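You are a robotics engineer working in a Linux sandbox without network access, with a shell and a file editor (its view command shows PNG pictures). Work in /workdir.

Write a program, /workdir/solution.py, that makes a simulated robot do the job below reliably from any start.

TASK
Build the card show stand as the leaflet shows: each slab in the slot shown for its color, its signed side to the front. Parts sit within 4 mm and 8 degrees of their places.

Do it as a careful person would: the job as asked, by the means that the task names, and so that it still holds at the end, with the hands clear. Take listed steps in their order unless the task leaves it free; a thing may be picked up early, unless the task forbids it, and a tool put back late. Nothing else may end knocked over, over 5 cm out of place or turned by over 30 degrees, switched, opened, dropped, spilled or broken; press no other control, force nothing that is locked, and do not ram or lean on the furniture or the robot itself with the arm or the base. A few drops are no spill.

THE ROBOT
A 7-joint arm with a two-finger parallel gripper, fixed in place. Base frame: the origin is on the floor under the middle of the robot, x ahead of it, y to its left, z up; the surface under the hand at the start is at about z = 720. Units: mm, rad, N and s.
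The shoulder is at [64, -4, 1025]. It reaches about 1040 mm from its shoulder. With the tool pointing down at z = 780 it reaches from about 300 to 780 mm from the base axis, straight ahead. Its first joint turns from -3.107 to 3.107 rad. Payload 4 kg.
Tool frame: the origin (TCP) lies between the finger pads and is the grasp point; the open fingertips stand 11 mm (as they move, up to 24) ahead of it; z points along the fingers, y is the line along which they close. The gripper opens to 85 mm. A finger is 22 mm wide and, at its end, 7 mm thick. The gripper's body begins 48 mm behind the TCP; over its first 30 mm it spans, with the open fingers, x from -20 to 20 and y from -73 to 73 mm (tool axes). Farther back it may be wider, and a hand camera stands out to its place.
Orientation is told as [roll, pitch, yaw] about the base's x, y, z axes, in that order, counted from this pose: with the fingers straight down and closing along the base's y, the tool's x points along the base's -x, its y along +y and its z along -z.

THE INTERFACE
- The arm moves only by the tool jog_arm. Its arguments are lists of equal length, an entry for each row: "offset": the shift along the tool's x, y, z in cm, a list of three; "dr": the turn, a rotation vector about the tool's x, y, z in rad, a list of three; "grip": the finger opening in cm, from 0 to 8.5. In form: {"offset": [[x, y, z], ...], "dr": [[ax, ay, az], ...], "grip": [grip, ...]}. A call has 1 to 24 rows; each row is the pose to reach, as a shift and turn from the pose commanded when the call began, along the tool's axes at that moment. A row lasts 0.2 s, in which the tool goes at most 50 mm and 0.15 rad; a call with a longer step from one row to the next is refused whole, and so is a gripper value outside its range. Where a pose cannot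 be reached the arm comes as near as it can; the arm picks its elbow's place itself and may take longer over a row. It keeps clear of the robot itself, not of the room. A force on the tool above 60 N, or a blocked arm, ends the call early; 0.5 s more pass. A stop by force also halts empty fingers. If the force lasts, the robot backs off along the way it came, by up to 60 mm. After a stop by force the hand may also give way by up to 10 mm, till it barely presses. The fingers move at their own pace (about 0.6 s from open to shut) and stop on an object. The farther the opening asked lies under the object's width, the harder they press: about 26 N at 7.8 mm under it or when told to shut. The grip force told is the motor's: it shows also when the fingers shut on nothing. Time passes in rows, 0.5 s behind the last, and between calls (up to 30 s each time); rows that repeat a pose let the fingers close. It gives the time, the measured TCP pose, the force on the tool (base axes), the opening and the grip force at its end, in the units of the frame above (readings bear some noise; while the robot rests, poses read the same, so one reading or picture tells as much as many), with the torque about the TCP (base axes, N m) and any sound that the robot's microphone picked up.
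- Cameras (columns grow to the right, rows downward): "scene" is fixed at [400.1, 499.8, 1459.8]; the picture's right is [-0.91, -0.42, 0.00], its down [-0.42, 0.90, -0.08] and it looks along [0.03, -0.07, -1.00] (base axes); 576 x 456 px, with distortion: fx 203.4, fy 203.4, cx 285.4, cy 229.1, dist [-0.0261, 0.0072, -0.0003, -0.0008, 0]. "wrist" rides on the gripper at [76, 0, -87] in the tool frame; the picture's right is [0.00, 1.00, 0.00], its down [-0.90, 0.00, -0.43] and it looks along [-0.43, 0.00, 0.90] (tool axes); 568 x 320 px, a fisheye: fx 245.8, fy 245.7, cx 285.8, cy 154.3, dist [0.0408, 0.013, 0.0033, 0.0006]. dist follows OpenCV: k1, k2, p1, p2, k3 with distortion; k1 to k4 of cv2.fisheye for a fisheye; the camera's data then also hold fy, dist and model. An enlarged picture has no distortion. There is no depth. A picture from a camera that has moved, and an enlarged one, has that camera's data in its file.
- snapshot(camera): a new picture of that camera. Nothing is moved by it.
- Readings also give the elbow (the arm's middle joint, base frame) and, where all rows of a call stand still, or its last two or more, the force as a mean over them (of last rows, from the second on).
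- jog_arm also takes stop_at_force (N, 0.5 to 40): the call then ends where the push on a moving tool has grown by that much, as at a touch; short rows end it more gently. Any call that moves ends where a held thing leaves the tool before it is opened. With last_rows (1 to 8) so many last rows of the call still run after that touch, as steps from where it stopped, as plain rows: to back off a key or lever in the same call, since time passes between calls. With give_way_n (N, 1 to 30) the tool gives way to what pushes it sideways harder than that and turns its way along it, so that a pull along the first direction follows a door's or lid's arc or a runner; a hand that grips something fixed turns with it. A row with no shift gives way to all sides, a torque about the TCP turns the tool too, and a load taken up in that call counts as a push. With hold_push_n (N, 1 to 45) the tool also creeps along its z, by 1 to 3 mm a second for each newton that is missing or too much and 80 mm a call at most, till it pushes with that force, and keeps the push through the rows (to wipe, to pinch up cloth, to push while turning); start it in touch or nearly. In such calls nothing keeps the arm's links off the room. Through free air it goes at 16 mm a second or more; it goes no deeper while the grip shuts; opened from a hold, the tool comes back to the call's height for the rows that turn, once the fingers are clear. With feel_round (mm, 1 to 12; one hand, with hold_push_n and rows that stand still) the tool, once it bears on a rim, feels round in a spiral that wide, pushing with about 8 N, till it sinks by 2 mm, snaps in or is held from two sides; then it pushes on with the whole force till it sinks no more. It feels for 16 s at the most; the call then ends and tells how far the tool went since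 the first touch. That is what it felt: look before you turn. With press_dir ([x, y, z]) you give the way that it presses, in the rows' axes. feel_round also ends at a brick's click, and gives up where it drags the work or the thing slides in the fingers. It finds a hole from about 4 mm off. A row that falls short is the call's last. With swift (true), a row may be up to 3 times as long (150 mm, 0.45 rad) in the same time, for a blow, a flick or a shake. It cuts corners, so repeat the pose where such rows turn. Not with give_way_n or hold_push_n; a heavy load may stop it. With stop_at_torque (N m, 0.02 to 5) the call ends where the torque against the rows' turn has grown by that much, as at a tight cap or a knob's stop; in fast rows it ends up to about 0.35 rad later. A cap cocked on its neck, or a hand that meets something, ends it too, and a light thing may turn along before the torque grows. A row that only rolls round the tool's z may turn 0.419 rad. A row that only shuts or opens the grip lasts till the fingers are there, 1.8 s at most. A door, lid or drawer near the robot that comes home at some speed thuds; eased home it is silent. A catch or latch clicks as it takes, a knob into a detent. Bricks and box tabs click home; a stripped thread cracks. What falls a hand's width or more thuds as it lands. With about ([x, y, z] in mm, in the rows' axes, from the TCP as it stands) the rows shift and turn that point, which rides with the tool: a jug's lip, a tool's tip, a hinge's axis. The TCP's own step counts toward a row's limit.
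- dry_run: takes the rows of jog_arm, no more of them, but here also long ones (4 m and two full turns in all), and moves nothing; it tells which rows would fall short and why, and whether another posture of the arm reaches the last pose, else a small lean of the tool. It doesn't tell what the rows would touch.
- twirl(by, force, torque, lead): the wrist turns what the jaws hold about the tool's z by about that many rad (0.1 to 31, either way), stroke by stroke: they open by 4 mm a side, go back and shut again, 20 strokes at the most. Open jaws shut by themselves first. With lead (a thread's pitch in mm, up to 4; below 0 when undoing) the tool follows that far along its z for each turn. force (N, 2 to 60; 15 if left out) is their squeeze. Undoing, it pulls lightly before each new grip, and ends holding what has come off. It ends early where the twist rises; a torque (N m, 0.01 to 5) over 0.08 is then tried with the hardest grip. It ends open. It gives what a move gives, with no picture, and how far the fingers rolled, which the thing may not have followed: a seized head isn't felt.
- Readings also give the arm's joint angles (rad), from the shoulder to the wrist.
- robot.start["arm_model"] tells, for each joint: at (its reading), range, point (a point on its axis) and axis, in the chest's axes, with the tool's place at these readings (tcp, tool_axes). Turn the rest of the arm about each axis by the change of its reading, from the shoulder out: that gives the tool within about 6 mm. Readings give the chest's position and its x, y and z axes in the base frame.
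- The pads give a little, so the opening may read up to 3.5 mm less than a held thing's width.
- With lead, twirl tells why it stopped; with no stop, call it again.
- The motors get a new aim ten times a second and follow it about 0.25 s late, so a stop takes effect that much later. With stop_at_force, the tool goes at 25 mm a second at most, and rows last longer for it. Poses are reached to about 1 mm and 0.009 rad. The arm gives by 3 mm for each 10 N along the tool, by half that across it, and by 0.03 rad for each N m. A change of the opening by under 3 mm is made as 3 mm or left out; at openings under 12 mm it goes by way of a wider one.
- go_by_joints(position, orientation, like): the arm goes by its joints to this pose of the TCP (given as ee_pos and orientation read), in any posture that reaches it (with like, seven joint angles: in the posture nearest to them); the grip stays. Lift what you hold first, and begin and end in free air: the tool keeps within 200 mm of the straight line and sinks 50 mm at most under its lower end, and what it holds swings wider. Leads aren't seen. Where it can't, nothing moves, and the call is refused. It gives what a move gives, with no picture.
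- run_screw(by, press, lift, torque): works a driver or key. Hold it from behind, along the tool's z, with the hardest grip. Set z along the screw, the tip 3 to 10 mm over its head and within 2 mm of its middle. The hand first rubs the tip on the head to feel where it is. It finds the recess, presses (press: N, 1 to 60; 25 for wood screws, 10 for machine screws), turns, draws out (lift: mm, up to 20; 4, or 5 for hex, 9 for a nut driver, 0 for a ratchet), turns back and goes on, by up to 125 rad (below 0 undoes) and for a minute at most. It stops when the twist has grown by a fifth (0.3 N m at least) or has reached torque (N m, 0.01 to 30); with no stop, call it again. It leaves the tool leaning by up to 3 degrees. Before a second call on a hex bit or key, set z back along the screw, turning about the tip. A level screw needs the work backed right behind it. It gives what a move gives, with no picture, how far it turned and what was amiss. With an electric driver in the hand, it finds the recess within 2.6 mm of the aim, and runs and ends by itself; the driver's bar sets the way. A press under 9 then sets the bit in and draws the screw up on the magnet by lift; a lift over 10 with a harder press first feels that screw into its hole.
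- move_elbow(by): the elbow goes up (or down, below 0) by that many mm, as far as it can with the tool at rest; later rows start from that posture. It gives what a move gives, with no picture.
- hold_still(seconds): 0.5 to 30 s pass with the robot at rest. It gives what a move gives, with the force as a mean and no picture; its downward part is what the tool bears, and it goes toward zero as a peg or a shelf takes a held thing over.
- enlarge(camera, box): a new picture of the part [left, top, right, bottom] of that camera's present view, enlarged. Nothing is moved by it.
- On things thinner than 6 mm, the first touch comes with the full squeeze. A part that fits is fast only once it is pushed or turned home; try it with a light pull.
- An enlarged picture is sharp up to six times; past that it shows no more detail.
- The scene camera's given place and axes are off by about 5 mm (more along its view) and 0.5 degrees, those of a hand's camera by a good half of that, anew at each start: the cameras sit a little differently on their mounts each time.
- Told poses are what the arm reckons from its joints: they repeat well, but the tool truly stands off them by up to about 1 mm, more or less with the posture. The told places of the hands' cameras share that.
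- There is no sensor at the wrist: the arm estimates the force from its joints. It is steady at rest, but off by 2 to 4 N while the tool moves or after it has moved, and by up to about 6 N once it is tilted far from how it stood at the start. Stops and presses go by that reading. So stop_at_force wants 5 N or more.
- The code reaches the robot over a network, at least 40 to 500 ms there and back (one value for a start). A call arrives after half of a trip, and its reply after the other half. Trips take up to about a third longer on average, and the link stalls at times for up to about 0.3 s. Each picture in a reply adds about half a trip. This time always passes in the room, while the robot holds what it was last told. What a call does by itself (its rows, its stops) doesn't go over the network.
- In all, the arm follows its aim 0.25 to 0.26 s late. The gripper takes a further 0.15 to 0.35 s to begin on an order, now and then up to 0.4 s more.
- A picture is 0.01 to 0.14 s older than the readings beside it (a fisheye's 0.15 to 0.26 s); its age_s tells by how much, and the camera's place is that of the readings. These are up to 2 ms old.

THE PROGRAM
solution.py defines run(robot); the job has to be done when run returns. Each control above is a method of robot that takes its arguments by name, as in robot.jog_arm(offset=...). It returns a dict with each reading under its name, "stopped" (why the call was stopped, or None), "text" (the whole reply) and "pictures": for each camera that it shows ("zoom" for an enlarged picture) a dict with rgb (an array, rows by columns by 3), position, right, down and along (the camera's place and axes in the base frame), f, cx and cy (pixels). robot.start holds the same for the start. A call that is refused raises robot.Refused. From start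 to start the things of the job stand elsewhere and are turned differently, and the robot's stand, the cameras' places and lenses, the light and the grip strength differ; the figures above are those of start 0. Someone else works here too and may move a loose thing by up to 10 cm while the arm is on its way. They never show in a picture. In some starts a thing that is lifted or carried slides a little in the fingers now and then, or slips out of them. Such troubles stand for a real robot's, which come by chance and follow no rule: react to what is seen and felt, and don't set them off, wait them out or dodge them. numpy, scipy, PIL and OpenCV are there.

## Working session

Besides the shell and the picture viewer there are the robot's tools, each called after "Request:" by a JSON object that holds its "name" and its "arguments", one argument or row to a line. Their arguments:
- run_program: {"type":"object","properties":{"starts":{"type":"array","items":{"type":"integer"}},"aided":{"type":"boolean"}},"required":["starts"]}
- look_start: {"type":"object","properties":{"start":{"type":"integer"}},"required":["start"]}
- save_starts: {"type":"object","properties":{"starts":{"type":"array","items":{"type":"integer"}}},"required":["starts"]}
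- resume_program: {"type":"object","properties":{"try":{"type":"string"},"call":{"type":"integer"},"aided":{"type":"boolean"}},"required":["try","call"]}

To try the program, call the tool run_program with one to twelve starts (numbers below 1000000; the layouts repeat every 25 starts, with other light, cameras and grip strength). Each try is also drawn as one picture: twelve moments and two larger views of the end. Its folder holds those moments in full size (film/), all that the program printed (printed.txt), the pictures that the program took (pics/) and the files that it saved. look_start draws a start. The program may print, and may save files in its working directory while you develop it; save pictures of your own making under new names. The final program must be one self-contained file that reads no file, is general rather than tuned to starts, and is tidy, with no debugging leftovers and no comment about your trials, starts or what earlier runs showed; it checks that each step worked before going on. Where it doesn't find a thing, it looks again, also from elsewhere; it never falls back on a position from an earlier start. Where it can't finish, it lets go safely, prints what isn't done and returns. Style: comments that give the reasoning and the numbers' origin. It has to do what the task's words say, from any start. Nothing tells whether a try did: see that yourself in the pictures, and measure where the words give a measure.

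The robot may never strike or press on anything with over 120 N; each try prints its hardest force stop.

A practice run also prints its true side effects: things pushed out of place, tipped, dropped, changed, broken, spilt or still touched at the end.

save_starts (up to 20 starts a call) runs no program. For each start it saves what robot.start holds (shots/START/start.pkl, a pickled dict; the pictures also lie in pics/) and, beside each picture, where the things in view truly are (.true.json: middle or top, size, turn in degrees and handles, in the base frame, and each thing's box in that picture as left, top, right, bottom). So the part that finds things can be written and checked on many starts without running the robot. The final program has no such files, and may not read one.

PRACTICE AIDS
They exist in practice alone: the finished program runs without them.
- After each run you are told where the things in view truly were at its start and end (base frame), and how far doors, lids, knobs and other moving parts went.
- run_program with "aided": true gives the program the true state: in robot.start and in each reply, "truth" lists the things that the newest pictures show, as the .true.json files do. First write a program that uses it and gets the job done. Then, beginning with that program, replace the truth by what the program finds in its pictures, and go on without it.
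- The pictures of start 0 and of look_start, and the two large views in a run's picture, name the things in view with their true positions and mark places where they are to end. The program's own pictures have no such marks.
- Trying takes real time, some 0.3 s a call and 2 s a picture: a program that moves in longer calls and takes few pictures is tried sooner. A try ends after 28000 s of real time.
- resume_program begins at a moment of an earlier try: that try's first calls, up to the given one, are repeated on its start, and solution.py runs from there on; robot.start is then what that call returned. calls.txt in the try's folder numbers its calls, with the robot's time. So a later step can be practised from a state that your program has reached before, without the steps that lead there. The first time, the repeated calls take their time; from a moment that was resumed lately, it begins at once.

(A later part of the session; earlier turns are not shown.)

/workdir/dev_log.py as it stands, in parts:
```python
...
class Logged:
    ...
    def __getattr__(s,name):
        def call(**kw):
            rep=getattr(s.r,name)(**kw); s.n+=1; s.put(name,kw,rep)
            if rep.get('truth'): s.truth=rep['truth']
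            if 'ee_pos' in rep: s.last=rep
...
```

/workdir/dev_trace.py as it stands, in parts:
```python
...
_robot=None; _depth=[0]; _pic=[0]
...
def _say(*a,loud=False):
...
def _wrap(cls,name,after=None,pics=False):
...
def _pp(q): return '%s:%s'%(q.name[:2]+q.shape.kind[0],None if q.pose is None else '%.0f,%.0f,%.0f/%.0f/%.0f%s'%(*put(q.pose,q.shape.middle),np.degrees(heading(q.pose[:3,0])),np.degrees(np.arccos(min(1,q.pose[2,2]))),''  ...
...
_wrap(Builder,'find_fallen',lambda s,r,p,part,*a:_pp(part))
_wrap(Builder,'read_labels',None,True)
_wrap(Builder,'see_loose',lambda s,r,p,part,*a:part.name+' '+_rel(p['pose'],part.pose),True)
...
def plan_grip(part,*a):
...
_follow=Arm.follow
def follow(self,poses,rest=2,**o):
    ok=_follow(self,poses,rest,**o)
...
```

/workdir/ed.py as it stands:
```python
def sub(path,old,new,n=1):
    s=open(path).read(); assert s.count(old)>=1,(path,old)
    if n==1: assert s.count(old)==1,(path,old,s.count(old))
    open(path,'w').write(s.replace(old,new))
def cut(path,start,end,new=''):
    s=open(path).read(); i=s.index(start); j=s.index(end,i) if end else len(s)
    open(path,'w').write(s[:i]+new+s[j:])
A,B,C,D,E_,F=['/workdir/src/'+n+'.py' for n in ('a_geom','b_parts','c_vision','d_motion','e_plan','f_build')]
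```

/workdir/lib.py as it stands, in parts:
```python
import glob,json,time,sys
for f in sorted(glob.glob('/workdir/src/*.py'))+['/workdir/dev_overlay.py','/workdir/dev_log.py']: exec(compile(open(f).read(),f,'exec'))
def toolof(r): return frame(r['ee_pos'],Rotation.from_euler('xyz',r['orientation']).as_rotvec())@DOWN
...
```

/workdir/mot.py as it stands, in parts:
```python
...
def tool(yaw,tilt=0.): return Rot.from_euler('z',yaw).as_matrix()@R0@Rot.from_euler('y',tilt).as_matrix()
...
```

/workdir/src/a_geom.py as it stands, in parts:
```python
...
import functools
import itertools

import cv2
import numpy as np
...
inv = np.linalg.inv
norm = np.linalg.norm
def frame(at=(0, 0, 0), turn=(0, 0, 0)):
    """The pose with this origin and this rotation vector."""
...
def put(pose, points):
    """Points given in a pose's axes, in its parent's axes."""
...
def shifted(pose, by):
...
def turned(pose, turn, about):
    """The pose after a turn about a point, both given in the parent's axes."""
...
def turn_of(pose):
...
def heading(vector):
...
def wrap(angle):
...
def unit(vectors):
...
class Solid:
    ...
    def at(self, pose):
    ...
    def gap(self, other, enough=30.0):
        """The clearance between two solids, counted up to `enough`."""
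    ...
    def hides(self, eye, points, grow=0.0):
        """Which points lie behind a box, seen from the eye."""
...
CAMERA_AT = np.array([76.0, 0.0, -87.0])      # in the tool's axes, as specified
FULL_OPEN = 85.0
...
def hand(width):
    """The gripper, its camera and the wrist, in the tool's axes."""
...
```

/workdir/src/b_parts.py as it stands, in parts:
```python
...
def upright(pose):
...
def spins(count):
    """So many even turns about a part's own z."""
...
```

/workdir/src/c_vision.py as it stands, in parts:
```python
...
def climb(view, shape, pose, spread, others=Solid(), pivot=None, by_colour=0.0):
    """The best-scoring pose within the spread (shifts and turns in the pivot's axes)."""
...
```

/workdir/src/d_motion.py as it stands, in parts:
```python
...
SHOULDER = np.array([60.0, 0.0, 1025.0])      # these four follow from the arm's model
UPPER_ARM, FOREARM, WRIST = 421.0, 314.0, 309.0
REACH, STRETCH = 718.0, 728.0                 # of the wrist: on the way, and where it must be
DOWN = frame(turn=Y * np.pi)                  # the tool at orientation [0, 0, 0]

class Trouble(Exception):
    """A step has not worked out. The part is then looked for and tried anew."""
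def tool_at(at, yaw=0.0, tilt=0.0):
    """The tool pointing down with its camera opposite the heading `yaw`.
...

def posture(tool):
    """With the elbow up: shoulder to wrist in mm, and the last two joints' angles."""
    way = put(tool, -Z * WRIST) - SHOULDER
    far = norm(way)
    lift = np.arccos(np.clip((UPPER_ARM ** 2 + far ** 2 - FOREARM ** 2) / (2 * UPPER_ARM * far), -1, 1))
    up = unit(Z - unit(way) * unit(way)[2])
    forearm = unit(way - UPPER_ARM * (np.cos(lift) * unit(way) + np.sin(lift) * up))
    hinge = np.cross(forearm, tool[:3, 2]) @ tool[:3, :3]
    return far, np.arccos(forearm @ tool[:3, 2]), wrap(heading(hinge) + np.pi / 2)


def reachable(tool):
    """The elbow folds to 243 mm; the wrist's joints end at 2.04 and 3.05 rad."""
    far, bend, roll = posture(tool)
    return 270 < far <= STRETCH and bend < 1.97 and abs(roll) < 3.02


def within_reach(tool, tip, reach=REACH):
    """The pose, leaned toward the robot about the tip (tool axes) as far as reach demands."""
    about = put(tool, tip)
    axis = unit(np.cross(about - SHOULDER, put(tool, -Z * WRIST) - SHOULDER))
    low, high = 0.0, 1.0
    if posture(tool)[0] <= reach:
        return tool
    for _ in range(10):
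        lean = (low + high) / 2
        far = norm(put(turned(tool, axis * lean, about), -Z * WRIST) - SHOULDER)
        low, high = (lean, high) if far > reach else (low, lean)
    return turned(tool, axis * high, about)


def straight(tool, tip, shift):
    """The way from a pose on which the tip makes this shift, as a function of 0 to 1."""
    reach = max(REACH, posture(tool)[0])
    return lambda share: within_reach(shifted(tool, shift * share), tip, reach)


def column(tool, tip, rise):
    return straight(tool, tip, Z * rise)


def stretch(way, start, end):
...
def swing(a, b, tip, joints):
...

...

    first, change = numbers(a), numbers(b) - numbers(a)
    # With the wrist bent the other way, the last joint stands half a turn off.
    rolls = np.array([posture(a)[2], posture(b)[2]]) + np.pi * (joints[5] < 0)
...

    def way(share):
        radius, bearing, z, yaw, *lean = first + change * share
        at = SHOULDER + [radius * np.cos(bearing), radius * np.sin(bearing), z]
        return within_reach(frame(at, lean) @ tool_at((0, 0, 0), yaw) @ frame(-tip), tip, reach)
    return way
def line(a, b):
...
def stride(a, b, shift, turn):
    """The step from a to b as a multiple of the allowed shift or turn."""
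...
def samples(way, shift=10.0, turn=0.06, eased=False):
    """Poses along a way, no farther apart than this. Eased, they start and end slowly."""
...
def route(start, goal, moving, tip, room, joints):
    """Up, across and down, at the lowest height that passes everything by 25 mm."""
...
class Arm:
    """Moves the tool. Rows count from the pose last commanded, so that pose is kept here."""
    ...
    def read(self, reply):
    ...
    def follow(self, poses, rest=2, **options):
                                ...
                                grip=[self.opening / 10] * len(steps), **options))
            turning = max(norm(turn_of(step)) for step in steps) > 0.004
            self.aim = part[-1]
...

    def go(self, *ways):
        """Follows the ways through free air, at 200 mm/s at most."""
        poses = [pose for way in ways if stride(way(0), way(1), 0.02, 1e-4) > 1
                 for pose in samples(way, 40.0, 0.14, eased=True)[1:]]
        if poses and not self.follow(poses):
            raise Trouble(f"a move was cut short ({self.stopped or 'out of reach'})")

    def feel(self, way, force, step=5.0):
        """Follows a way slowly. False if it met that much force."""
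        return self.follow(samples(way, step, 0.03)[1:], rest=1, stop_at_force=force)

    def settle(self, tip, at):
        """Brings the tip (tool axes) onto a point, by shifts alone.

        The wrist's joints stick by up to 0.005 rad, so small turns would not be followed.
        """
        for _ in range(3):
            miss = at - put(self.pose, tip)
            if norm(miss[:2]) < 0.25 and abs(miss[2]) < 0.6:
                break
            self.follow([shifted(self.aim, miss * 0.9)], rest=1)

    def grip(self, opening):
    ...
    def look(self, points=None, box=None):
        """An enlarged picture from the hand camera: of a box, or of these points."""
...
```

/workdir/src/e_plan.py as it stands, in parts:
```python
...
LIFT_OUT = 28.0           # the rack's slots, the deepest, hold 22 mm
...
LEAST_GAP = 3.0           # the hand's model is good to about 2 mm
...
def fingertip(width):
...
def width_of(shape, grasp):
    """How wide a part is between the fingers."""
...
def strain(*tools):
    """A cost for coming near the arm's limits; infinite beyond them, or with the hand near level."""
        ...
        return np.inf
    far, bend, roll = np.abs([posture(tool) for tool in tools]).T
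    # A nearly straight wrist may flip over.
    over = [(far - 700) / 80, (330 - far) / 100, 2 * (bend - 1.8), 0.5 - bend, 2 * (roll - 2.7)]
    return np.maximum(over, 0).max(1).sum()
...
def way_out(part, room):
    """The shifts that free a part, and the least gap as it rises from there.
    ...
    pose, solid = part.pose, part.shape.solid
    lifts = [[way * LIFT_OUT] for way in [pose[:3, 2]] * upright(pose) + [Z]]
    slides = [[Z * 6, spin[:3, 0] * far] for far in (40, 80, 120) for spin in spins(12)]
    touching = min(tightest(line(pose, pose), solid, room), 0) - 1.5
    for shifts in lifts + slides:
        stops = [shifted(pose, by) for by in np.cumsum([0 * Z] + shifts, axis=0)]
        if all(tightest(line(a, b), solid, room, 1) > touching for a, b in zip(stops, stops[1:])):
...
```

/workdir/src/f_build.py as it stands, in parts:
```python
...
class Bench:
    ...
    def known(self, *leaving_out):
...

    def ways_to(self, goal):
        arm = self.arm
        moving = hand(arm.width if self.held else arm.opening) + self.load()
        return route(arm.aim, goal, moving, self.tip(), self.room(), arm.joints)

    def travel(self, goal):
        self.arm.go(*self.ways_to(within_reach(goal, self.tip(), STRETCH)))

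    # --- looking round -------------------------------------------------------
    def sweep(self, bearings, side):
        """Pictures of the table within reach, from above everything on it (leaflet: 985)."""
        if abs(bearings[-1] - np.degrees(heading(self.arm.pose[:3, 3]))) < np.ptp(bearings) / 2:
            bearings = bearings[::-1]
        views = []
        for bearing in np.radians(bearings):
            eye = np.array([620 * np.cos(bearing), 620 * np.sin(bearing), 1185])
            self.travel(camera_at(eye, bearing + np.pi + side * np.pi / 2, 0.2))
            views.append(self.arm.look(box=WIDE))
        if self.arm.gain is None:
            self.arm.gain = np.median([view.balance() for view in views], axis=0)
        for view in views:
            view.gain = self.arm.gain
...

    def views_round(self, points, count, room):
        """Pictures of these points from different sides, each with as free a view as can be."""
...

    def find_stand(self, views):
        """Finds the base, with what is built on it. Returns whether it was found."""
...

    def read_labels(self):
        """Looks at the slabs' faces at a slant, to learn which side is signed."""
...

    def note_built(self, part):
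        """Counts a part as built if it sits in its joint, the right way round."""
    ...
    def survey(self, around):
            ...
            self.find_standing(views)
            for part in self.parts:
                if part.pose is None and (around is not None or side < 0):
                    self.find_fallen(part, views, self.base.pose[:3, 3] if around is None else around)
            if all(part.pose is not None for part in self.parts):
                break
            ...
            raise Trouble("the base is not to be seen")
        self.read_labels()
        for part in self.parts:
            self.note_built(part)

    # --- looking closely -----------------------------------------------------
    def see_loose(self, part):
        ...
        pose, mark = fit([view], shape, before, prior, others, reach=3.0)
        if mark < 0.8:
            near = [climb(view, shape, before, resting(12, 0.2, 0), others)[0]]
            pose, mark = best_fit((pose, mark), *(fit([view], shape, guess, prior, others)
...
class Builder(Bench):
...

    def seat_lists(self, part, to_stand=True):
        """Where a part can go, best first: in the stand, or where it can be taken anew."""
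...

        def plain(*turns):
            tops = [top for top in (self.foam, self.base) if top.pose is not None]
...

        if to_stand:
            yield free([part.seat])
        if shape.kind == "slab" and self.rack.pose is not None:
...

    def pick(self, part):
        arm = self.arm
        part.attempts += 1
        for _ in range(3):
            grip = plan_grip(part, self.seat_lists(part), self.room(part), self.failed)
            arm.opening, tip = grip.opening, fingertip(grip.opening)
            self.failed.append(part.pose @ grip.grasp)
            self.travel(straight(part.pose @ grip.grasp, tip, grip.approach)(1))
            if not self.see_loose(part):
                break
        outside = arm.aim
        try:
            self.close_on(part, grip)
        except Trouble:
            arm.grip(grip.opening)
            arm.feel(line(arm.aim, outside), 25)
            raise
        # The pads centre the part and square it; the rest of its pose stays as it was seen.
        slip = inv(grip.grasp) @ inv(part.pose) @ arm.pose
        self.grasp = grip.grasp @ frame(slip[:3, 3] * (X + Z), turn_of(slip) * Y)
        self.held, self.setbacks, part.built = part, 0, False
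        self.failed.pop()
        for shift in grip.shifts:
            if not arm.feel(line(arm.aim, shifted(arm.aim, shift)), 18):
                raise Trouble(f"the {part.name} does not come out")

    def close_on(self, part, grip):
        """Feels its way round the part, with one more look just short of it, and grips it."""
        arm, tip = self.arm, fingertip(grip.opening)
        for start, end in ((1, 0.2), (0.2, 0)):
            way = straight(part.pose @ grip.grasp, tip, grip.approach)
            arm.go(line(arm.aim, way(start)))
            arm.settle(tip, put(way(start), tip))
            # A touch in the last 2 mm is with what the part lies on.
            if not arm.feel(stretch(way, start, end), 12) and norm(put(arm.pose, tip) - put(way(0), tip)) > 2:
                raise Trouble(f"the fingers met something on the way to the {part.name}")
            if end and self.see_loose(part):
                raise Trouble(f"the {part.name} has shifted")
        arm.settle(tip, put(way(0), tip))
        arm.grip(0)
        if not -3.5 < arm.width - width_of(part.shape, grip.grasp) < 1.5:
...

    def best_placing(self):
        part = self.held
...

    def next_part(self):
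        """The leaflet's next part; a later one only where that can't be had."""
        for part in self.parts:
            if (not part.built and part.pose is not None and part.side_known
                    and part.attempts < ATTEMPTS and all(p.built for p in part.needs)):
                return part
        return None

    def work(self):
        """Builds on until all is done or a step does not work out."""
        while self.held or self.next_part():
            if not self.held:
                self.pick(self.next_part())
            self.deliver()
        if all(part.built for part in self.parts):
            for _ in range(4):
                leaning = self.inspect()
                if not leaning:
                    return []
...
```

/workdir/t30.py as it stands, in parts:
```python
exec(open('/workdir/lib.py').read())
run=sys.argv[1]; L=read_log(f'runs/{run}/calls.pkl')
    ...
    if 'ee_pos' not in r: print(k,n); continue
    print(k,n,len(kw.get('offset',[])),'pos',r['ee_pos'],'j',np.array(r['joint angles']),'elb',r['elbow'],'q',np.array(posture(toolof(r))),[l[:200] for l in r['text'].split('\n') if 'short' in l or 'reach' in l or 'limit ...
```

```bash
cd /workdir && sed -e "s/'truth': .*//" runs/020_start0/printed.txt | head -3 | cut -c1-1500; sed -n '/^    def sweep/,/return views/p' src/f_build.py | head -3; grep -E "DROP|hunt|find_fallen|check_parts|survey|find_standing|TROUBLE" runs/019_start54/trace.txt | tail -n 14 | cut -c1-220;  grep -E "DROP|hunt|find_fallen|check_parts|survey|find_standing|TROUBLE|plan.*green|pick green|carry.*!" runs/019_start51/trace.txt | tail -n 34 | cut -c1-200
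```

```text
{'at': [0.75328, 0.2344, -0.111, 1.59837, 0.02653, 1.31057, 2.27364], 'range': [[-3.05433, 3.05433], [-2.19911, 2.19911], [-3.05433, 3.05433], [0.03491, 2.53073], [-3.05433, 3.05433], [-2.04204, 2.04204], [-3.05433, 3.05433]], 'point': [[60.0, 0.0, -128.4], [63.7, -3.9, 0.0], [103.7, 24.8, 204.6], [134.5, 62.4, 409.4], [259.8, 220.3, 355.9], [325.8, 298.5, 328.6], [325.7, 298.6, 161.2]], 'axis': [[0.0, 0.0, 1.0], [-0.684, 0.7295, 0.0], [-0.1694, -0.1589, -0.9727], [-0.7584, 0.6512, 0.0257], [-0.6245, -0.7374, 0.2575], [-0.7631, 0.6463, 0.0001], [0.0001, 0.0001, 1.0]], 'slides': [False, False, False, False, False, False, False], 'tcp': [325.7, 298.6, 19.1], 'tool_axes': [[-1.0, -0.0002, 0.0001], [-0.0002, 1.0, -0.0001], [-0.0001, -0.0001, -1.0]]}
{'stopped': None, 'text': 'would fall short: row 4, 5, 6, 7 (row 4: joint 6, 7 at its end (1 is at the shoulder); short by 1.0 mm and 0.105 rad; another posture of the arm reaches the last pose)', 'would fall short': 'row 4, 5, 6, 7 (row 4: joint 6, 7 at its end (1 is at the shoulder); short by 1.0 mm and 0.105 rad; another posture of the arm reaches the last pose)', 
{'stopped': None, 'text': 'would fall short: row 7, 8, 9 (row 7: joint 6, 7 at its end (1 is at the shoulder); short by 1.0 mm and 0.873 rad; another posture of the arm reaches the last pose)', 'would fall short': 'row 7, 8, 9 (row 7: joint 6, 7 at its end (1 is at the shoulder); short by 1.0 mm and 0.873 rad; another posture of the arm reaches the last pose)', 
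    def sweep(self, bearings, side):
        """Pictures of the table within reach, from above everything on it (leaflet: 985)."""
        if abs(bearings[-1] - np.degrees(heading(self.arm.pose[:3, 3]))) < np.ptp(bearings) / 2:
  185 #93 check_parts lost: right tall post  cpu 3
  185 #93 find_standing lost: right tall post  cpu 7
  185 #93   hunt post oak (array([485.64, 579.31, 731.1 ]), array([ 0.66,  0.75, -0.  ])) 0.76
  235 #103   hunt post oak (array([486.62, 580.03, 730.04]), array([0.66, 0.75, 0.  ])) 0.88
  235 #103 find_fallen rip:487,580,730/66/90  cpu 35
  235 #103 survey rat:739,120,733/139/0 fot:282,622,729/140/0 rip:487,580,730/66/90 tor:239,572,750/140/0 lep:347,653,766/53/0 rip:302,692,766/51/0 mir:283,623,750/140/0 ors:657,106,793/-42/0 pus:700,154,794/-41/0 grs:73
  748 #402 DROP blue slab [525. 413. 975.]
  750 #403 TROUBLE in deliver injected drop sbl:1.00 w 0.0 F [-1.1, 0.6, 0.6] 
  773 #418 check_parts lost: blue slab  cpu 7
  773 #418 find_standing lost: blue slab  cpu 6
  773 #418   hunt slab blue (array([511.57, 419.64, 889.32]), array([ 0.08, -0.12,  0.99])) 0.35
  823 #427   hunt slab blue (array([519.29, 414.83, 868.58]), array([-0.08,  0.02,  1.  ])) 0.80
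  823 #427 find_fallen bls:519,415,869/-102/5?  cpu 44
  852 #432 survey rat:739,120,733/139/0 fot:282,622,729/140/0 bls:519,415,869/-102/5? res:778,86,794/-41/0 yes:743,203,793/139/0  cpu 58
  227 #101 TROUBLE in deliver injected drop poa:1.00 w 0.0 F [0.5, -0.5, -0.5] 
  256 #117 check_parts lost: right tall post  cpu 3
  256 #117 find_standing lost: right tall post  cpu 5
  256 #117   hunt post oak (array([237.92, 465.42, 765.54]), array([-0.71,  0.68,  0.19])) 0.75
  311 #127   hunt post oak (array([238.27, 465.93, 764.77]), array([-0.71,  0.68,  0.17])) 0.86
  311 #127 find_fallen rip:238,466,765/134/80  cpu 39
  311 #127 survey rat:552,91,734/137/0 fot:131,588,730/136/0 rip:238,466,765/134/80 tor:84,540,752/136/0 lep:155,657,767/47/0 rip:199,616,767/47/0 mir:131,589,752/136/0 ors:470,79,795/-43/0 pus:510,13
  692 #328 TROUBLE in pick the purple slab has shifted spu:1.00 w 26.9 F [0.2, -3.7, -0.8] 
  716 #343 check_parts lost:   cpu 5
  716 #343 find_standing lost:   cpu 0
  716 #343 survey rat:552,91,734/137/0 fot:131,588,730/136/0 pus:514,126,795/-43/0 grs:545,7,794/136/0 bls:634,102,795/-44/0 res:590,54,795/-44/0 yes:558,173,795/136/0  cpu 7
  784 #377   plan green slab open 26 [ 0.  0. 65.] [array([ 0.06,  0.02, 28.  ])] down 1.00 cpu 15
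  830 #396 pick green slab w 6.5 at [  1.   0. 100.] tool z [ 0.  0. -1.] q [514.66   0.94  -0.77]  cpu 15
  834 #397 DROP green slab [498. 189. 902.]
  836 #398 TROUBLE in deliver injected drop sgr:1.00 w 0.0 F [0.0, -3.1, 0.7] 
  861 #413 check_parts lost: green slab, yellow slab  cpu 5
  861 #413 find_standing lost: green slab, yellow slab  cpu 10
  861 #413   hunt slab green (array([529.68, 180.76, 814.65]), array([0.24, 0.19, 0.95])) 0.67
  898 #415 TROUBLE in find_fallen a move was cut short (out of reach) sgr:1.00 bwa:0.95 tpa:1.00 poa:1.00 rwa:0.99 sor:0.93 spu:0.90 sbl:1.00 sre:1.00 sye:0.65 w 85.3 F [-3.0, -0.9, 0.6] 
  924 #430 check_parts lost: green slab, yellow slab  cpu 6
  924 #430 find_standing lost:   cpu 15
  954 #433 TROUBLE in read_labels a move was cut short (out of reach) sgr:0.21 sye:0.73 w 85.3 F [-2.0, -2.5, -0.4] 
  976 #447 check_parts lost: green slab  cpu 7
  976 #447 find_standing lost: green slab  cpu 10
  976 #447   hunt slab green (array([529.72, 180.35, 814.71]), array([0.24, 0.19, 0.95])) 0.64
 1013 #449 TROUBLE in find_fallen a move was cut short (out of reach) sgr:0.98 sye:0.78 bwa:0.95 tpa:1.00 poa:1.00 rwa:0.99 sor:0.93 spu:1.00 sbl:1.00 sre:1.00 w 85.3 F [-3.0, -0.7, 0.5] 
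 1039 #464 check_parts lost: green slab  cpu 6
 1039 #464 find_standing lost: green slab  cpu 8
 1039 #464   hunt slab green (array([528.61, 178.26, 813.52]), array([0.26, 0.22, 0.94])) 0.78
 1094 #474   hunt slab green (array([528.77, 178.32, 813.44]), array([0.26, 0.22, 0.94])) 0.89
 1094 #474 find_fallen grs:529,178,813/131/20  cpu 45
 1120 #479 survey rat:552,91,734/137/0 fot:131,588,730/136/0 grs:529,178,813/131/20 bls:634,102,795/-43/0 res:590,54,795/-44/0 yes:564,179,794/136/0?  cpu 60
 1120 #479   plan green slab open 26 [ 0.  0. 65.] [array([ 0.,  0., 28.])] down 0.87 cpu 34
 1179 #497 pick green slab w 6.5 at [ 28.   0. 126.] tool z [-0.39  0.   -0.92] q [617.88   1.51  -1.58]  cpu 35
```

```bash
cd /workdir && cat > t31.py <<'E'
exec(open('/workdir/lib.py').read())
def post2(tool):
    way = put(tool, -Z * WRIST) - SHOULDER
    far = norm(way)
    lift = np.arccos(np.clip((UPPER_ARM ** 2 + far ** 2 - FOREARM ** 2) / (2 * UPPER_ARM * far), -1, 1))
    up = unit(Z - unit(way) * unit(way)[2])
    forearm = unit(way - UPPER_ARM * (np.cos(lift) * unit(way) + np.sin(lift) * up))
    e=unit(np.cross(Z,way)); side=np.cross(forearm,e)
    z=tool[:3,2]
    bend=np.arccos(forearm@z)
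    hinge=np.cross(forearm,z); j5=np.arctan2(hinge@side,hinge@e)
    roll=wrap(heading(hinge@tool[:3,:3])+np.pi/2)
    return far,bend,j5,roll
R=[]
for f in glob.glob('runs/01[89]*/calls.pkl'):
    with open(f,'rb') as h:
        while True:
            try: n,kw,r=pickle.load(h)
            except EOFError: break
            if 'joint angles' in r: R.append([*r['joint angles'],*post2(toolof(r))])
R=np.array(R); print(len(R),R.min(0),R.max(0))
ok=(np.abs(R[:,2])<0.15)&(R[:,5]>0.3); print(np.polyfit(R[ok,4],R[ok,9],1))
for s in (1,-1):
    T=R[:,10]+s*R[:,9]
    for w5,w3 in ((1,0),(1,0.5),(1,1),(0.8,0.8),(0,0),(-1,0)):
        d=wrap(T-(R[:,6]+w5*R[:,4]+w3*R[:,2])); print(s,w5,w3,d.std(),np.abs(d).max())
E
python3 t31.py; grep -B6 "purple slab has shifted" runs/019_start51/trace.txt | cut -c1-160
```

```text
4825 [ -1.88  -0.18  -2.09   0.24  -1.99  -0.4   -3.   238.22   0.03  -2.99  -3.07] [  1.93   1.57   1.47   2.54   2.     2.06   3.07 728.69   2.09   3.01   3.03]
[-0.98  0.01]
1 1 0 0.566420526940414 3.1409147311584427
1 1 0.5 0.5655956455752815 3.1206426143524038
1 1 1 0.7080249184286435 3.1357527232036926
1 0.8 0.8 0.6549896737922332 3.00095485502366
1 0 0 0.44946054486371345 2.9930952465699328
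1 -1 0 0.7771235076037064 3.0678943693079788
-1 1 0 0.2488717999534175 1.279862209590898
-1 1 0.5 0.16635162591300415 0.9852666955292904
-1 1 1 0.4184569380110067 1.8037666955292906
-1 0.8 0.8 0.3868270533383879 1.5314198115375683
-1 0 0 0.368179762255886 2.1574921275289087
-1 -1 0 0.8496663243080399 3.136721211478881
  653 #307 carry to stand roll 0.00/0.00 depth 15.0 down 1.00 q [512.19   1.24  -1.83] j [-0.33  1.24 -1.93]  cpu 1
  653 #308 see_joint held [ 0.1  0.  -0.1] [ 1  0 -1] stand [-0.  -0.2  0.3] [ 0 -1  0] sor:1.00 bwa:0.95 rwa:0.82 cpu 0
  662 #313 insert True off [-0.4 -0.7 -0.2] F [ 0.9 -0.6  0.4]   cpu 0
  667 #317 see_built orange slab [-0.2  1.3  0.2] [14 -4  4] sor:1.00 cpu 1
  678 #320 see_loose purple slab [ 1.1  0.1 -0. ] [ 2  0 -1] spu:0.83 cpu 0
  687 #326 see_loose purple slab [ 5.2  0.2 -0.6] [ 2  0 10] spu:1.00 cpu 0
  692 #328 TROUBLE in pick the purple slab has shifted spu:1.00 w 26.9 F [0.2, -3.7, -0.8] 
```

View /workdir/runs/019_start59/ov_230_hunt.jpg

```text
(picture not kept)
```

```bash
cd /workdir && cp -r src src_v3 && python3 - <<'E'
from ed import *
sub(A,"import itertools\n","import itertools\nimport re\n")
sub(D,'''REACH, STRETCH = 718.0, 728.0                 # of the wrist: on the way, and where it must be
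''','')
cut(D,'def posture(tool):','def column(','''def posture(tool):
    """With the elbow up: shoulder to wrist in mm, the wrist's bend, and joints 7 and 5."""
    way = put(tool, -Z * WRIST) - SHOULDER
    far = norm(way)
    lift = np.arccos(np.clip((UPPER_ARM ** 2 + far ** 2 - FOREARM ** 2) / (2 * UPPER_ARM * far), -1, 1))
    elbow_axis = unit(np.cross(Z, way))
    forearm = unit(way - UPPER_ARM * put(frame(turn=-lift * elbow_axis), way / far))
    # The wrist bends backward rather than turn round.
    hinge = np.cross(forearm, tool[:3, 2])
    hinge *= 1 if hinge @ elbow_axis > 0 else -1
    return (far, np.arccos(forearm @ tool[:3, 2]), wrap(heading(hinge @ tool[:3, :3]) + np.pi / 2),
            np.arctan2(hinge @ np.cross(elbow_axis, forearm), hinge @ elbow_axis))


def excess(tool):
    """Below 0 the pose is in easy reach; at 1 the arm is stretched or its wrist bent right in.

    The wrist reaches 735 mm and bends by 2.04 rad.
    """
    far, bend = posture(tool)[:2]
    return max((far - 718) / 10, (bend - 1.9) / 0.07)


def reachable(tool):
    """The elbow folds to 243 mm, and the last joint ends at 3.05 rad."""
    far, _, roll, _ = posture(tool)
    return excess(tool) <= 1 and far > 270 and abs(roll) < 3.02


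def within_reach(tool, tip, allowed):
    """The pose, leaned toward the robot about the tip (tool axes) till its excess is allowed."""
    if excess(tool) <= allowed:
        return tool
    about = put(tool, tip)
    axis = unit(np.cross(about - SHOULDER, put(tool, -Z * WRIST) - SHOULDER))
    low, high = 0.0, 1.0
    for _ in range(10):
        lean = (low + high) / 2
        low, high = (lean, high) if excess(turned(tool, axis * lean, about)) > allowed else (low, lean)
    return turned(tool, axis * high, about)


def straight(tool, tip, shift):
    """The way from a pose on which the tip makes this shift, as a function of 0 to 1."""
    allowed = max(excess(tool), 0)
    return lambda share: within_reach(shifted(tool, shift * share), tip, allowed)


''')
cut(D,'    # With the wrist bent the other way','    def way(share):','''    # Joints 5 and 7 together twist the hand, and joint 3 takes over some of it.
    now = joints[6] + joints[4] + 0.5 * joints[2]
    now += wrap(sum(posture(a)[2:]) - now)
    expected = sum(posture(b)[2:]) - now + change[1]
    change[3] = expected + wrap(change[3] - expected)
    allowed = max(excess(a), excess(b), 0)

''')
sub(D,"@ frame(-tip), tip, reach)","@ frame(-tip), tip, allowed)")
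cut(D,'    def follow(self','            turning = max','''    def rows(self, poses):
        steps = inv(self.aim) @ np.array(poses)
        return {"offset": (steps[:, :3, 3] / 10).tolist(), "dr": [turn_of(step).tolist() for step in steps],
                "grip": [self.opening / 10] * len(steps)}

    def can_go(self, *ways):
        """Asks the robot whether it can follow the ways from its present posture."""
        poses = [pose for way in ways for pose in samples(way, 60.0, 0.3)[1:]]
        reply = self.call("dry_run", **self.rows(poses[::-(1 + len(poses) // 24)][::-1]))
        return not re.search(r"row \\d", str(reply.get("would fall short")))

    def follow(self, poses, rest=2, **options):
        """Runs through the poses and rests at the last. False if the call was cut short."""
        poses = list(poses) + [poses[-1]] * rest
        # At most 20 rows, so that no call turns by more than half a turn.
        for part in np.array_split(np.array(poses), 1 + (len(poses) - 1) // 20):
            rows = self.rows(part)
            self.read(self.call("jog_arm", **rows, **options))
''')
sub(D,"turning = max(norm(turn_of(step)) for step in steps) > 0.004",'turning = norm(rows["dr"], axis=1).max() > 0.004')
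cut(D,'    def go(self','    def feel(','''    def go(self, *ways):
        """Follows the ways through free air, at 200 mm/s at most."""
        poses = [self.aim] + [pose for way in ways if stride(way(0), way(1), 0.02, 1e-4) > 1
                              for pose in samples(way, 40.0, 0.14, eased=True)[1:]]
        if len(poses) == 1 or self.follow(poses[1:]):
            return
        why = self.stopped or "out of reach"
        if not self.stopped:
            # From a joint's stop, the one sure way is back.
            passed = poses[:1 + np.argmin([stride(pose, self.pose, 40.0, 0.14) for pose in poses])]
            self.follow(samples(line(self.aim, passed[-1]), 40.0, 0.14) + passed[::-1])
        raise Trouble(f"a move was cut short ({why})")

    def untwist(self):
        """Takes up the plain posture, with the elbow up, at the present pose of the tool."""
        bearing, (_, bend, roll, _) = heading(self.aim[:3, 3]), posture(self.aim)
        angles = Rotation.from_matrix((self.aim @ inv(DOWN))[:3, :3]).as_euler("xyz")
        self.read(self.call("go_by_joints", position=self.aim[:3, 3].tolist(), orientation=angles.tolist(),
                            like=[bearing, 0.2, 0, np.pi - 0.2 - bend, 0, bend, roll]))
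        self.aim = self.pose

''')
sub(E_,"far, bend, roll = np.abs([posture(tool) for tool in tools]).T","far, bend, roll, _ = np.abs([posture(tool) for tool in tools]).T")
sub(E_,"    # A nearly straight wrist may flip over.\n","    # A nearly straight wrist has to swing far for a small turn of the hand.\n")
cut(E_,'    lifts = [[way * LIFT_OUT]','    touching = min','''    lifts = [[way * LIFT_OUT] for way in [pose[:3, 2]] * upright(pose) + [Z]]
    sides = [sign * unit(axis * (X + Y)) for axis in pose[:3, :3].T if abs(axis[2]) < 0.7 for sign in (1, -1)]
    slides = [[rise, side * far + Z * slope * far] for far in (20, 45, 80, 120) for rise in (Z * 4, Z * 0.5)
              for slope in (1, 0) for side in sides + [spin[:3, 0] for spin in spins(12)]]
''')

cut(F,'    def ways_to(self, goal):','    # --- looking round','''    def ways_to(self, goal):
        """Up, across and down to a pose. Where the arm's posture forbids that, it is changed first."""
        arm, tip = self.arm, self.tip()
        moving = hand(arm.width if self.held else arm.opening) + self.load()
        ways = route(arm.aim, goal, moving, tip, self.room(), arm.joints)
        if arm.can_go(*ways):
            return ways
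        # This is higher than the finished stand (1002) by more than the tool may sink meanwhile.
        bearing = heading(arm.aim[:3, 3])
        hub = tool_at((380 * np.cos(bearing), 380 * np.sin(bearing), 1080), bearing + np.pi) @ frame(-tip)
        arm.go(*route(arm.aim, within_reach(hub, tip, 0), moving, tip, self.room(), arm.joints))
        arm.untwist()
        ways = route(arm.aim, goal, moving, tip, self.room(), arm.joints)
        if not arm.can_go(*ways):
            raise Trouble("a pose is out of reach")
        return ways

    def travel(self, goal):
        self.arm.go(*self.ways_to(within_reach(goal, self.tip(), 1)))

''')
cut(F,'    def views_round(self','    def find_stand(','''    def viewpoints(self, points, count, room, normal=None):
        """Tool poses that see these points from different sides, each as freely as can be.

        With a normal, the points are on a plate, either face of which is to be seen.
        """
        middle, options = points.mean(0), []
        for yaw, tilt, far in itertools.product(np.arange(16) * np.pi / 8,
                                                (-0.5, -0.15, 0.17, 0.5, 0.85, 1.1), (300, 400)):
            tool = facing(middle, far, yaw, tilt)
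            sight = unit(middle - put(tool, CAMERA_AT))
            squareness = 1 if normal is None else abs(sight @ normal)
            if squareness > 0.4 and strain(tool) < np.inf and hand(FULL_OPEN).at(tool).gap(room) >= 30:
                hidden = room.hides(put(tool, CAMERA_AT), points).mean()
                options.append((strain(tool) + 1.5 * hidden + far / 500 - min(squareness, 0.65), sight, tool))
        chosen = []
        while options and len(chosen) < count:
            chosen.append(min(options, key=lambda o: o[0] - min(
                [0.7] + [norm(o[1] - other[1]) for other in chosen])))
            options = [o for o in options if norm(o[1] - chosen[-1][1]) > 0.25]
        return [tool for _, _, tool in chosen]

    def look_from(self, tool, points):
        self.arm.opening = FULL_OPEN
        self.travel(tool)
        return self.arm.look((points[:, None] + 30 * np.array([X, Y, -X, -Y])).reshape(-1, 3))

    def views_round(self, points, count, room):
        tools = sorted(self.viewpoints(points, count, room), key=lambda tool: posture(tool)[2])
        return [self.look_from(tool, points) for tool in tools]

''')
cut(F,'    def read_labels(self):','    def note_built(','''    def look_for_label(self, part):
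        """Looks at a slab's faces, to learn which is signed; the other slabs are read on the way."""
        def cap(slab):
            return put(slab.pose, slab.shape.core + np.outer([-26, 0, 26], X) - Z * 5)

        if part.pose is None or part.side_known:
            return
        for tool in self.viewpoints(cap(part), 3, self.room(part), part.pose[:3, 1]):
            unread = [slab for slab in self.known() if not slab.side_known
                      and norm(slab.pose[:3, 3] - part.pose[:3, 3]) < 200]
            view = self.look_from(tool, np.vstack([cap(slab) for slab in unread]))
            for slab in unread:
                self.read_label(slab, [view])
            if part.side_known:
                return

''')
sub(F,'''        self.read_labels()
        for part in self.parts:
            self.note_built(part)
''','''        for part in self.parts:
            self.look_for_label(part)
            self.note_built(part)
''')
sub(F,'''        if mark < 0.8:
            near = [climb(view, shape, before''','''        if mark < 0.92:
            near = [climb(view, shape, before''')
cut(F,'    def seat_lists(self','        def plain(','''    def in_the_way(self, part, seat):
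        """The loose parts that take up a seat's room."""
        solid = part.shape.solid.at(seat.pose())
        return [other for other in self.parts if other in self.known(part) and not other.built
                and solid.gap(other.solid(), LEAST_GAP) < LEAST_GAP]

    def seat_lists(self, part, to_stand=True):
        """Where a part can go, best first: in the stand, or where it can be taken anew."""
        shape = part.shape

        def free(seats):
            return [seat for seat in seats if not self.in_the_way(part, seat)]

''')
sub(F,'''        if to_stand:
            yield free([part.seat])''','''        if to_stand and part.side_known and all(p.built for p in part.needs):
            yield free([part.seat])''')
cut(F,'    def pick(self, part):','    def best_placing(','''    def pick(self, part):
        """Grips a part and lifts it clear. Where it has been moved meanwhile, the grip is planned anew."""
        arm = self.arm
        part.attempts += 1
        for _ in range(4):
            grip = plan_grip(part, self.seat_lists(part), self.room(part), self.failed)
            self.failed.append(part.pose @ grip.grasp)
            arm.opening = grip.opening
            self.travel(straight(part.pose @ grip.grasp, fingertip(grip.opening), grip.approach)(1))
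            outside, gripped = arm.aim, False
            try:
                gripped = not self.see_loose(part) and self.close_on(part, grip)
            finally:
                if not gripped:
                    arm.grip(grip.opening)
                    arm.feel(line(arm.aim, outside), 25)
            self.failed.pop()
            if gripped:
                break
        else:
            raise Trouble(f"the {part.name} keeps shifting")
        # The pads centre the part and square it; the rest of its pose stays as it was seen.
        slip = inv(grip.grasp) @ inv(part.pose) @ arm.pose
        self.grasp = grip.grasp @ frame(slip[:3, 3] * (X + Z), turn_of(slip) * Y)
        self.held, self.setbacks, part.built = part, 0, False
        for shift in grip.shifts:
            if not arm.feel(line(arm.aim, shifted(arm.aim, shift)), 18):
                raise Trouble(f"the {part.name} does not come out")

    def close_on(self, part, grip):
        """Feels its way round the part and grips it. False if a last look shows it has shifted."""
        arm, tip = self.arm, fingertip(grip.opening)
        for start, end in ((1, 0.2), (0.2, 0)):
            way = straight(part.pose @ grip.grasp, tip, grip.approach)
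            arm.go(line(arm.aim, way(start)))
            arm.settle(tip, put(way(start), tip))
            # A touch in the last 2 mm is with what the part lies on.
            if not arm.feel(stretch(way, start, end), 12) and norm(put(arm.pose, tip) - put(way(0), tip)) > 2:
                raise Trouble(f"the fingers met something on the way to the {part.name}")
            if end and self.see_loose(part):
                return False
        arm.settle(tip, put(way(0), tip))
        arm.grip(0)
        if not -3.5 < arm.width - width_of(part.shape, grip.grasp) < 1.5:
            raise Trouble(f"the fingers missed the {part.name}")
        return True

''')
cut(F,'    def next_part(self):','        if all(part.built for part in self.parts):','''    def next_part(self):
        """The leaflet's next part, or what lies in its place; a later one where it can't be had."""
        for part in self.parts:
            if not part.built and part.pose is not None and all(p.built for p in part.needs):
                part = (self.in_the_way(part, part.seat) + [part])[0]
                if part.attempts < ATTEMPTS:
                    return part
        return None

    def work(self):
        """Builds on until all is done or a step does not work out."""
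        while self.held or self.next_part():
            if not self.held:
                part = self.next_part()
                self.look_for_label(part)
                self.pick(part)
            self.deliver()
''')
sub('/workdir/dev_trace.py',"_wrap(Builder,'read_labels',None,True)","_wrap(Builder,'look_for_label',lambda s,r,p,part,*a:_fits and ' '.join(_pp(q) for q in s.parts[6:] if not q.built),True)\n_cg=Arm.can_go\ndef can_go(self,*w):\n    r=_cg(self,*w)\n    if not r or _robot.n<3: _say('  can_go',r,_robot.lastreply['text'][:170],np.array(self.joints))\n    return r\nArm.can_go=can_go")
sub('/workdir/dev_log.py',"s.put(name,kw,rep)\n","s.put(name,kw,rep); s.lastreply=rep\n")
E
grep -n "STRETCH\|REACH" src/*.py; cat > t32.py <<'E'
exec(open('/workdir/t27.py').read().split("if __name__")[0])
for tip in (24,125):
  hub=tool_at((380,0,1080),np.pi)@frame(-Z*tip); print(np.array(posture(hub)),excess(hub))
R=[]
for f in glob.glob('runs/019*/calls.pkl')[:4]:
    with open(f,'rb') as h:
        while True:
            try: n,kw,r=pickle.load(h)
            except EOFError: break
            if 'joint angles' in r: R.append([*r['joint angles'],*posture(toolof(r))])
R=np.array(R); d=wrap(R[:,9]+R[:,10]-R[:,6]-R[:,4]-0.5*R[:,2]); print(d.std(),np.abs(d).max())
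ok=np.abs(R[:,2])<0.1; print(np.abs(R[ok,4]-R[ok,10]).mean(),np.abs(R[ok,6]-R[ok,9]).mean(),np.abs(R[ok,1]+R[ok,3]+R[ok,5]).mean())
b,st=load(sorted(glob.glob('runs/019_start59/state_*_pick.pkl'))[5]); part=b.parts[4]; print(part.pose)
t=time.time()
try: print(way_out(part,b.room(part))); print(plan_grip(part,b.seat_lists(part),b.room(part),[]))
except Trouble as e: print(e)
print(time.time()-t)
E
python3 t32.py
```

```text
[502.94   1.47   0.    -0.  ] -6.20380407861353
[584.4    1.79   0.    -0.  ] -1.5743915403734747
0.12533279654500204 0.7282042078178566
0.06017257730325091 0.04306190067559883 3.1909110320284695
[[  0.75  -0.66  -0.   238.79]
 [  0.66   0.75  -0.   644.77]
 [  0.     0.     1.   739.9 ]
 [  0.     0.     0.     1.  ]]
([array([-0.  , -0.03, 28.  ])], 8.0)
Grip(grasp=array([[ 0.96, -0.  ,  0.3 , -3.64],
       [-0.  , -1.  , -0.  ,  0.  ],
       [ 0.3 ,  0.  , -0.96, 44.77],
       [ 0.  ,  0.  ,  0.  ,  1.  ]]), opening=np.float64(40.0), approach=array([ 0.,  0., 65.]), shifts=[array([-0.  , -0.03, 28.  ])])
4.67865252494812
```

```bash
cd /workdir && cat > t32.py <<'E'
exec(open('/workdir/t27.py').read().split("if __name__")[0])
for path,k in (('runs/019_start59/state_230_pick.pkl',4),('runs/019_start57/state_445_pick.pkl',9)):
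    b,st=load(path); part=b.parts[k]; print(part.name,part.pose)
    t=time.time()
    try: print(way_out(part,b.room(part)),time.time()-t); print(plan_grip(part,b.seat_lists(part),b.room(part),[]))
    except Trouble as e: print(e)
    print(time.time()-t)
E
python3 t32.py; grep -hE "DROP|  plan.*down 0|pick .*tool z|carry.*!|TROUBLE|find_fallen" runs/019_start5[2456]/trace.txt runs/019_start61/trace.txt | grep -v "reach" | grep -A5 DROP | grep -v TROUBLE | cut -c1-150
```

```text
right short post [[ -0.47   0.48   0.74 400.61]
 [ -0.52   0.53  -0.67 447.75]
 [ -0.71  -0.7    0.   757.44]
 [  0.     0.     0.     1.  ]]
([array([0., 0., 4.]), array([-33.5 ,  30.04,  45.  ])], np.float64(5.394366083578941)) 0.6729109287261963
no grasp on the right short post serves
5.125141620635986
blue slab [[ -0.79  -0.33   0.51 846.79]
 [ -0.48  -0.19  -0.86 219.9 ]
 [  0.38  -0.92  -0.   738.44]
 [  0.     0.     0.     1.  ]]
([array([ 0.,  0., 28.])], 8.0) 0.025377273559570312
no grasp on the blue slab serves
0.6675384044647217
  324 #182 DROP middle rail [398. 341. 911.]
  397 #208 find_fallen mir:390,375,754/-3/179  cpu 51
  397 #208   plan middle rail open 50 [ 0.  0. 65.] [array([ 0.,  0., 28.])] down 0.83 cpu 4
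  450 #224 pick middle rail w 30.1 at [0. 0. 7.] tool z [-0.57  0.    0.82] q [636.41   1.51  -0.57]  cpu 5
  462 #229 carry to foam! roll 0.00/0.00 depth 0.0 down 0.57 q [513.1    1.21   2.43] j [-1.43  0.87  1.21]  cpu 2
--
  841 #444 DROP yellow slab [432. 342. 889.]
  914 #469 find_fallen yes:479,405,737/141/102  cpu 48
  914 #469   plan yellow slab open 85 [ 0.  0. 65.] [array([ 0.,  0., 28.])] down 0.98 cpu 5
  964 #486 pick yellow slab w 80.0 at [ 0.  1. 68.] tool z [ 0.   -1.    0.01] q [645.98   1.27   0.09]  cpu 5
  974 #490 carry to foam! roll 0.00/0.00 depth 0.0 down 1.00 q [535.36   0.75   1.23] j [-0.3   0.78  0.98]  cpu 1
--
  158 #76 DROP right tall post [470. 504. 843.]
  235 #103 find_fallen rip:487,580,730/66/90  cpu 35
  278 #121 pick right tall post w 19.9 at [ 2.  0. 35.] tool z [1. 0. 0.] q [699.86   1.3   -0.09]  cpu 2
  286 #125 carry to base! roll 0.00/0.00 depth 0.0 down 1.00 q [596.09   0.95   1.75] j [-0.44  1.01  1.47]  cpu 0
  294 #133   plan right tall post open 40 [ 0.  0. 65.] [array([ 0.,  0., 28.])] down 0.83 cpu 2
--
  748 #402 DROP blue slab [525. 413. 975.]
  823 #427 find_fallen bls:519,415,869/-102/5?  cpu 44
  852 #432   plan red slab open 26 [ 0.  0. 65.] [array([-0.05, -0.05, 28.  ])] down 0.83 cpu 40
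  906 #447 pick red slab w 6.4 at [-28.   0.  92.] tool z [ 0.56  0.   -0.83] q [608.51   0.88   1.59]  cpu 40
  961 #481 pick yellow slab w 6.4 at [ -2.   0. 100.] tool z [-0.1  0.  -1. ] q [714.74   1.47  -1.05]  cpu 4
--
  246 #119 DROP top rail [181. 513. 901.]
  399 #185 pick top rail w 30.1 at [-0.  0.  4.] tool z [ 0.  0. -1.] q [529.8    0.8   -2.12]  cpu 1
  452 #214 pick left short post w 20.0 at [ 0.  3. 14.] tool z [ 0.    0.2  -0.98] q [616.7    0.98  -1.75]  cpu 3
  505 #243 pick right short post w 20.0 at [ 2.  0. 14.] tool z [ 0.2   0.   -0.98] q [608.53   0.84   2.53]  cpu 3
--
  763 #370 DROP green slab [ 581.  208. 1035.]
  845 #395 find_fallen grs:484,184,725/59/91  cpu 39
  896 #412 pick green slab w 80.0 at [ 0.  2. 12.] tool z [0.   1.   0.01] q [502.52   0.69   2.26]  cpu 5
  911 #417 carry to foam! roll 0.00/0.00 depth 0.0 down 1.00 q [621.43   0.99   2.22] j [-0.81  1.17  1.76]  cpu 2
  922 #425   plan green slab open 85 [ 0.  0. 65.] [array([ 0.,  0., 28.])] down 0.83 cpu 5
--
  339 #202 DROP right short post [348. 475. 799.]
  412 #228 find_fallen rip:357,432,749/48/53  cpu 39
  412 #228   plan right short post open 40 [ 0.  0. 65.] [array([ 0.,  0., 28.])] down 0.98 cpu 4
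  462 #247 pick right short post w 20.1 at [ 0. -6. 33.] tool z [ 0.   -0.9  -0.43] q [540.82   0.89  -1.97]  cpu 4
  522 #277 pick middle rail w 30.0 at [ 0. -0.  6.] tool z [-0.  0. -1.] q [625.84   1.05   1.31]  cpu 17
--
  567 #308 DROP orange slab [542. 189. 921.]
  641 #334 find_fallen ors:533,223,785/-160/21  cpu 43
  641 #334   plan orange slab open 26 [ 0.  0. 65.] [array([0., 0., 6.]), array([69.28, 40.  ,  0.  ])] down 0.93 cpu 7
  694 #350 pick orange slab w 6.3 at [  1.   0. 114.] tool z [ 0.01  0.   -1.  ] q [639.94   1.29  -0.43]  cpu 8
  739 #380 pick purple slab w 6.3 at [  0.   0. 100.] tool z [ 0.  0. -1.] q [634.15   1.21   1.67]  cpu 1
--
  150 #71 DROP right tall post [461. 294. 845.]
  221 #96 find_fallen rip:390,254,754/117/90  cpu 36
  264 #112 pick right tall post w 20.1 at [ 3.  0. 58.] tool z [1. 0. 0.] q [428.64   0.61   0.1 ]  cpu 2
  272 #116 carry to base! roll 0.00/0.00 depth 0.0 down 1.00 q [510.82   0.75   1.16] j [-0.12  0.75  1.06]  cpu 1
  281 #124   plan right tall post open 40 [ 0.  0. 65.] [array([ 0.,  0., 28.])] down 0.70 cpu 4
--
  775 #407 DROP red slab [373. 402. 770.]
  848 #432 find_fallen res:295,411,746/-98/92  cpu 41
  848 #432   plan red slab open 85 [ 0.  0. 65.] [array([ 0.,  0., 28.])] down 0.83 cpu 1
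  900 #451 pick red slab w 79.9 at [ 0.  4. 68.] tool z [ 0.   -0.85 -0.53] q [443.67   0.76  -2.4 ]  cpu 1
  913 #456 carry to rack! roll 0.00/0.00 depth 22.0 down 0.54 q [422.73   0.85  -0.36] j [-0.41  0.58 -0.2 ]  cpu 1
```

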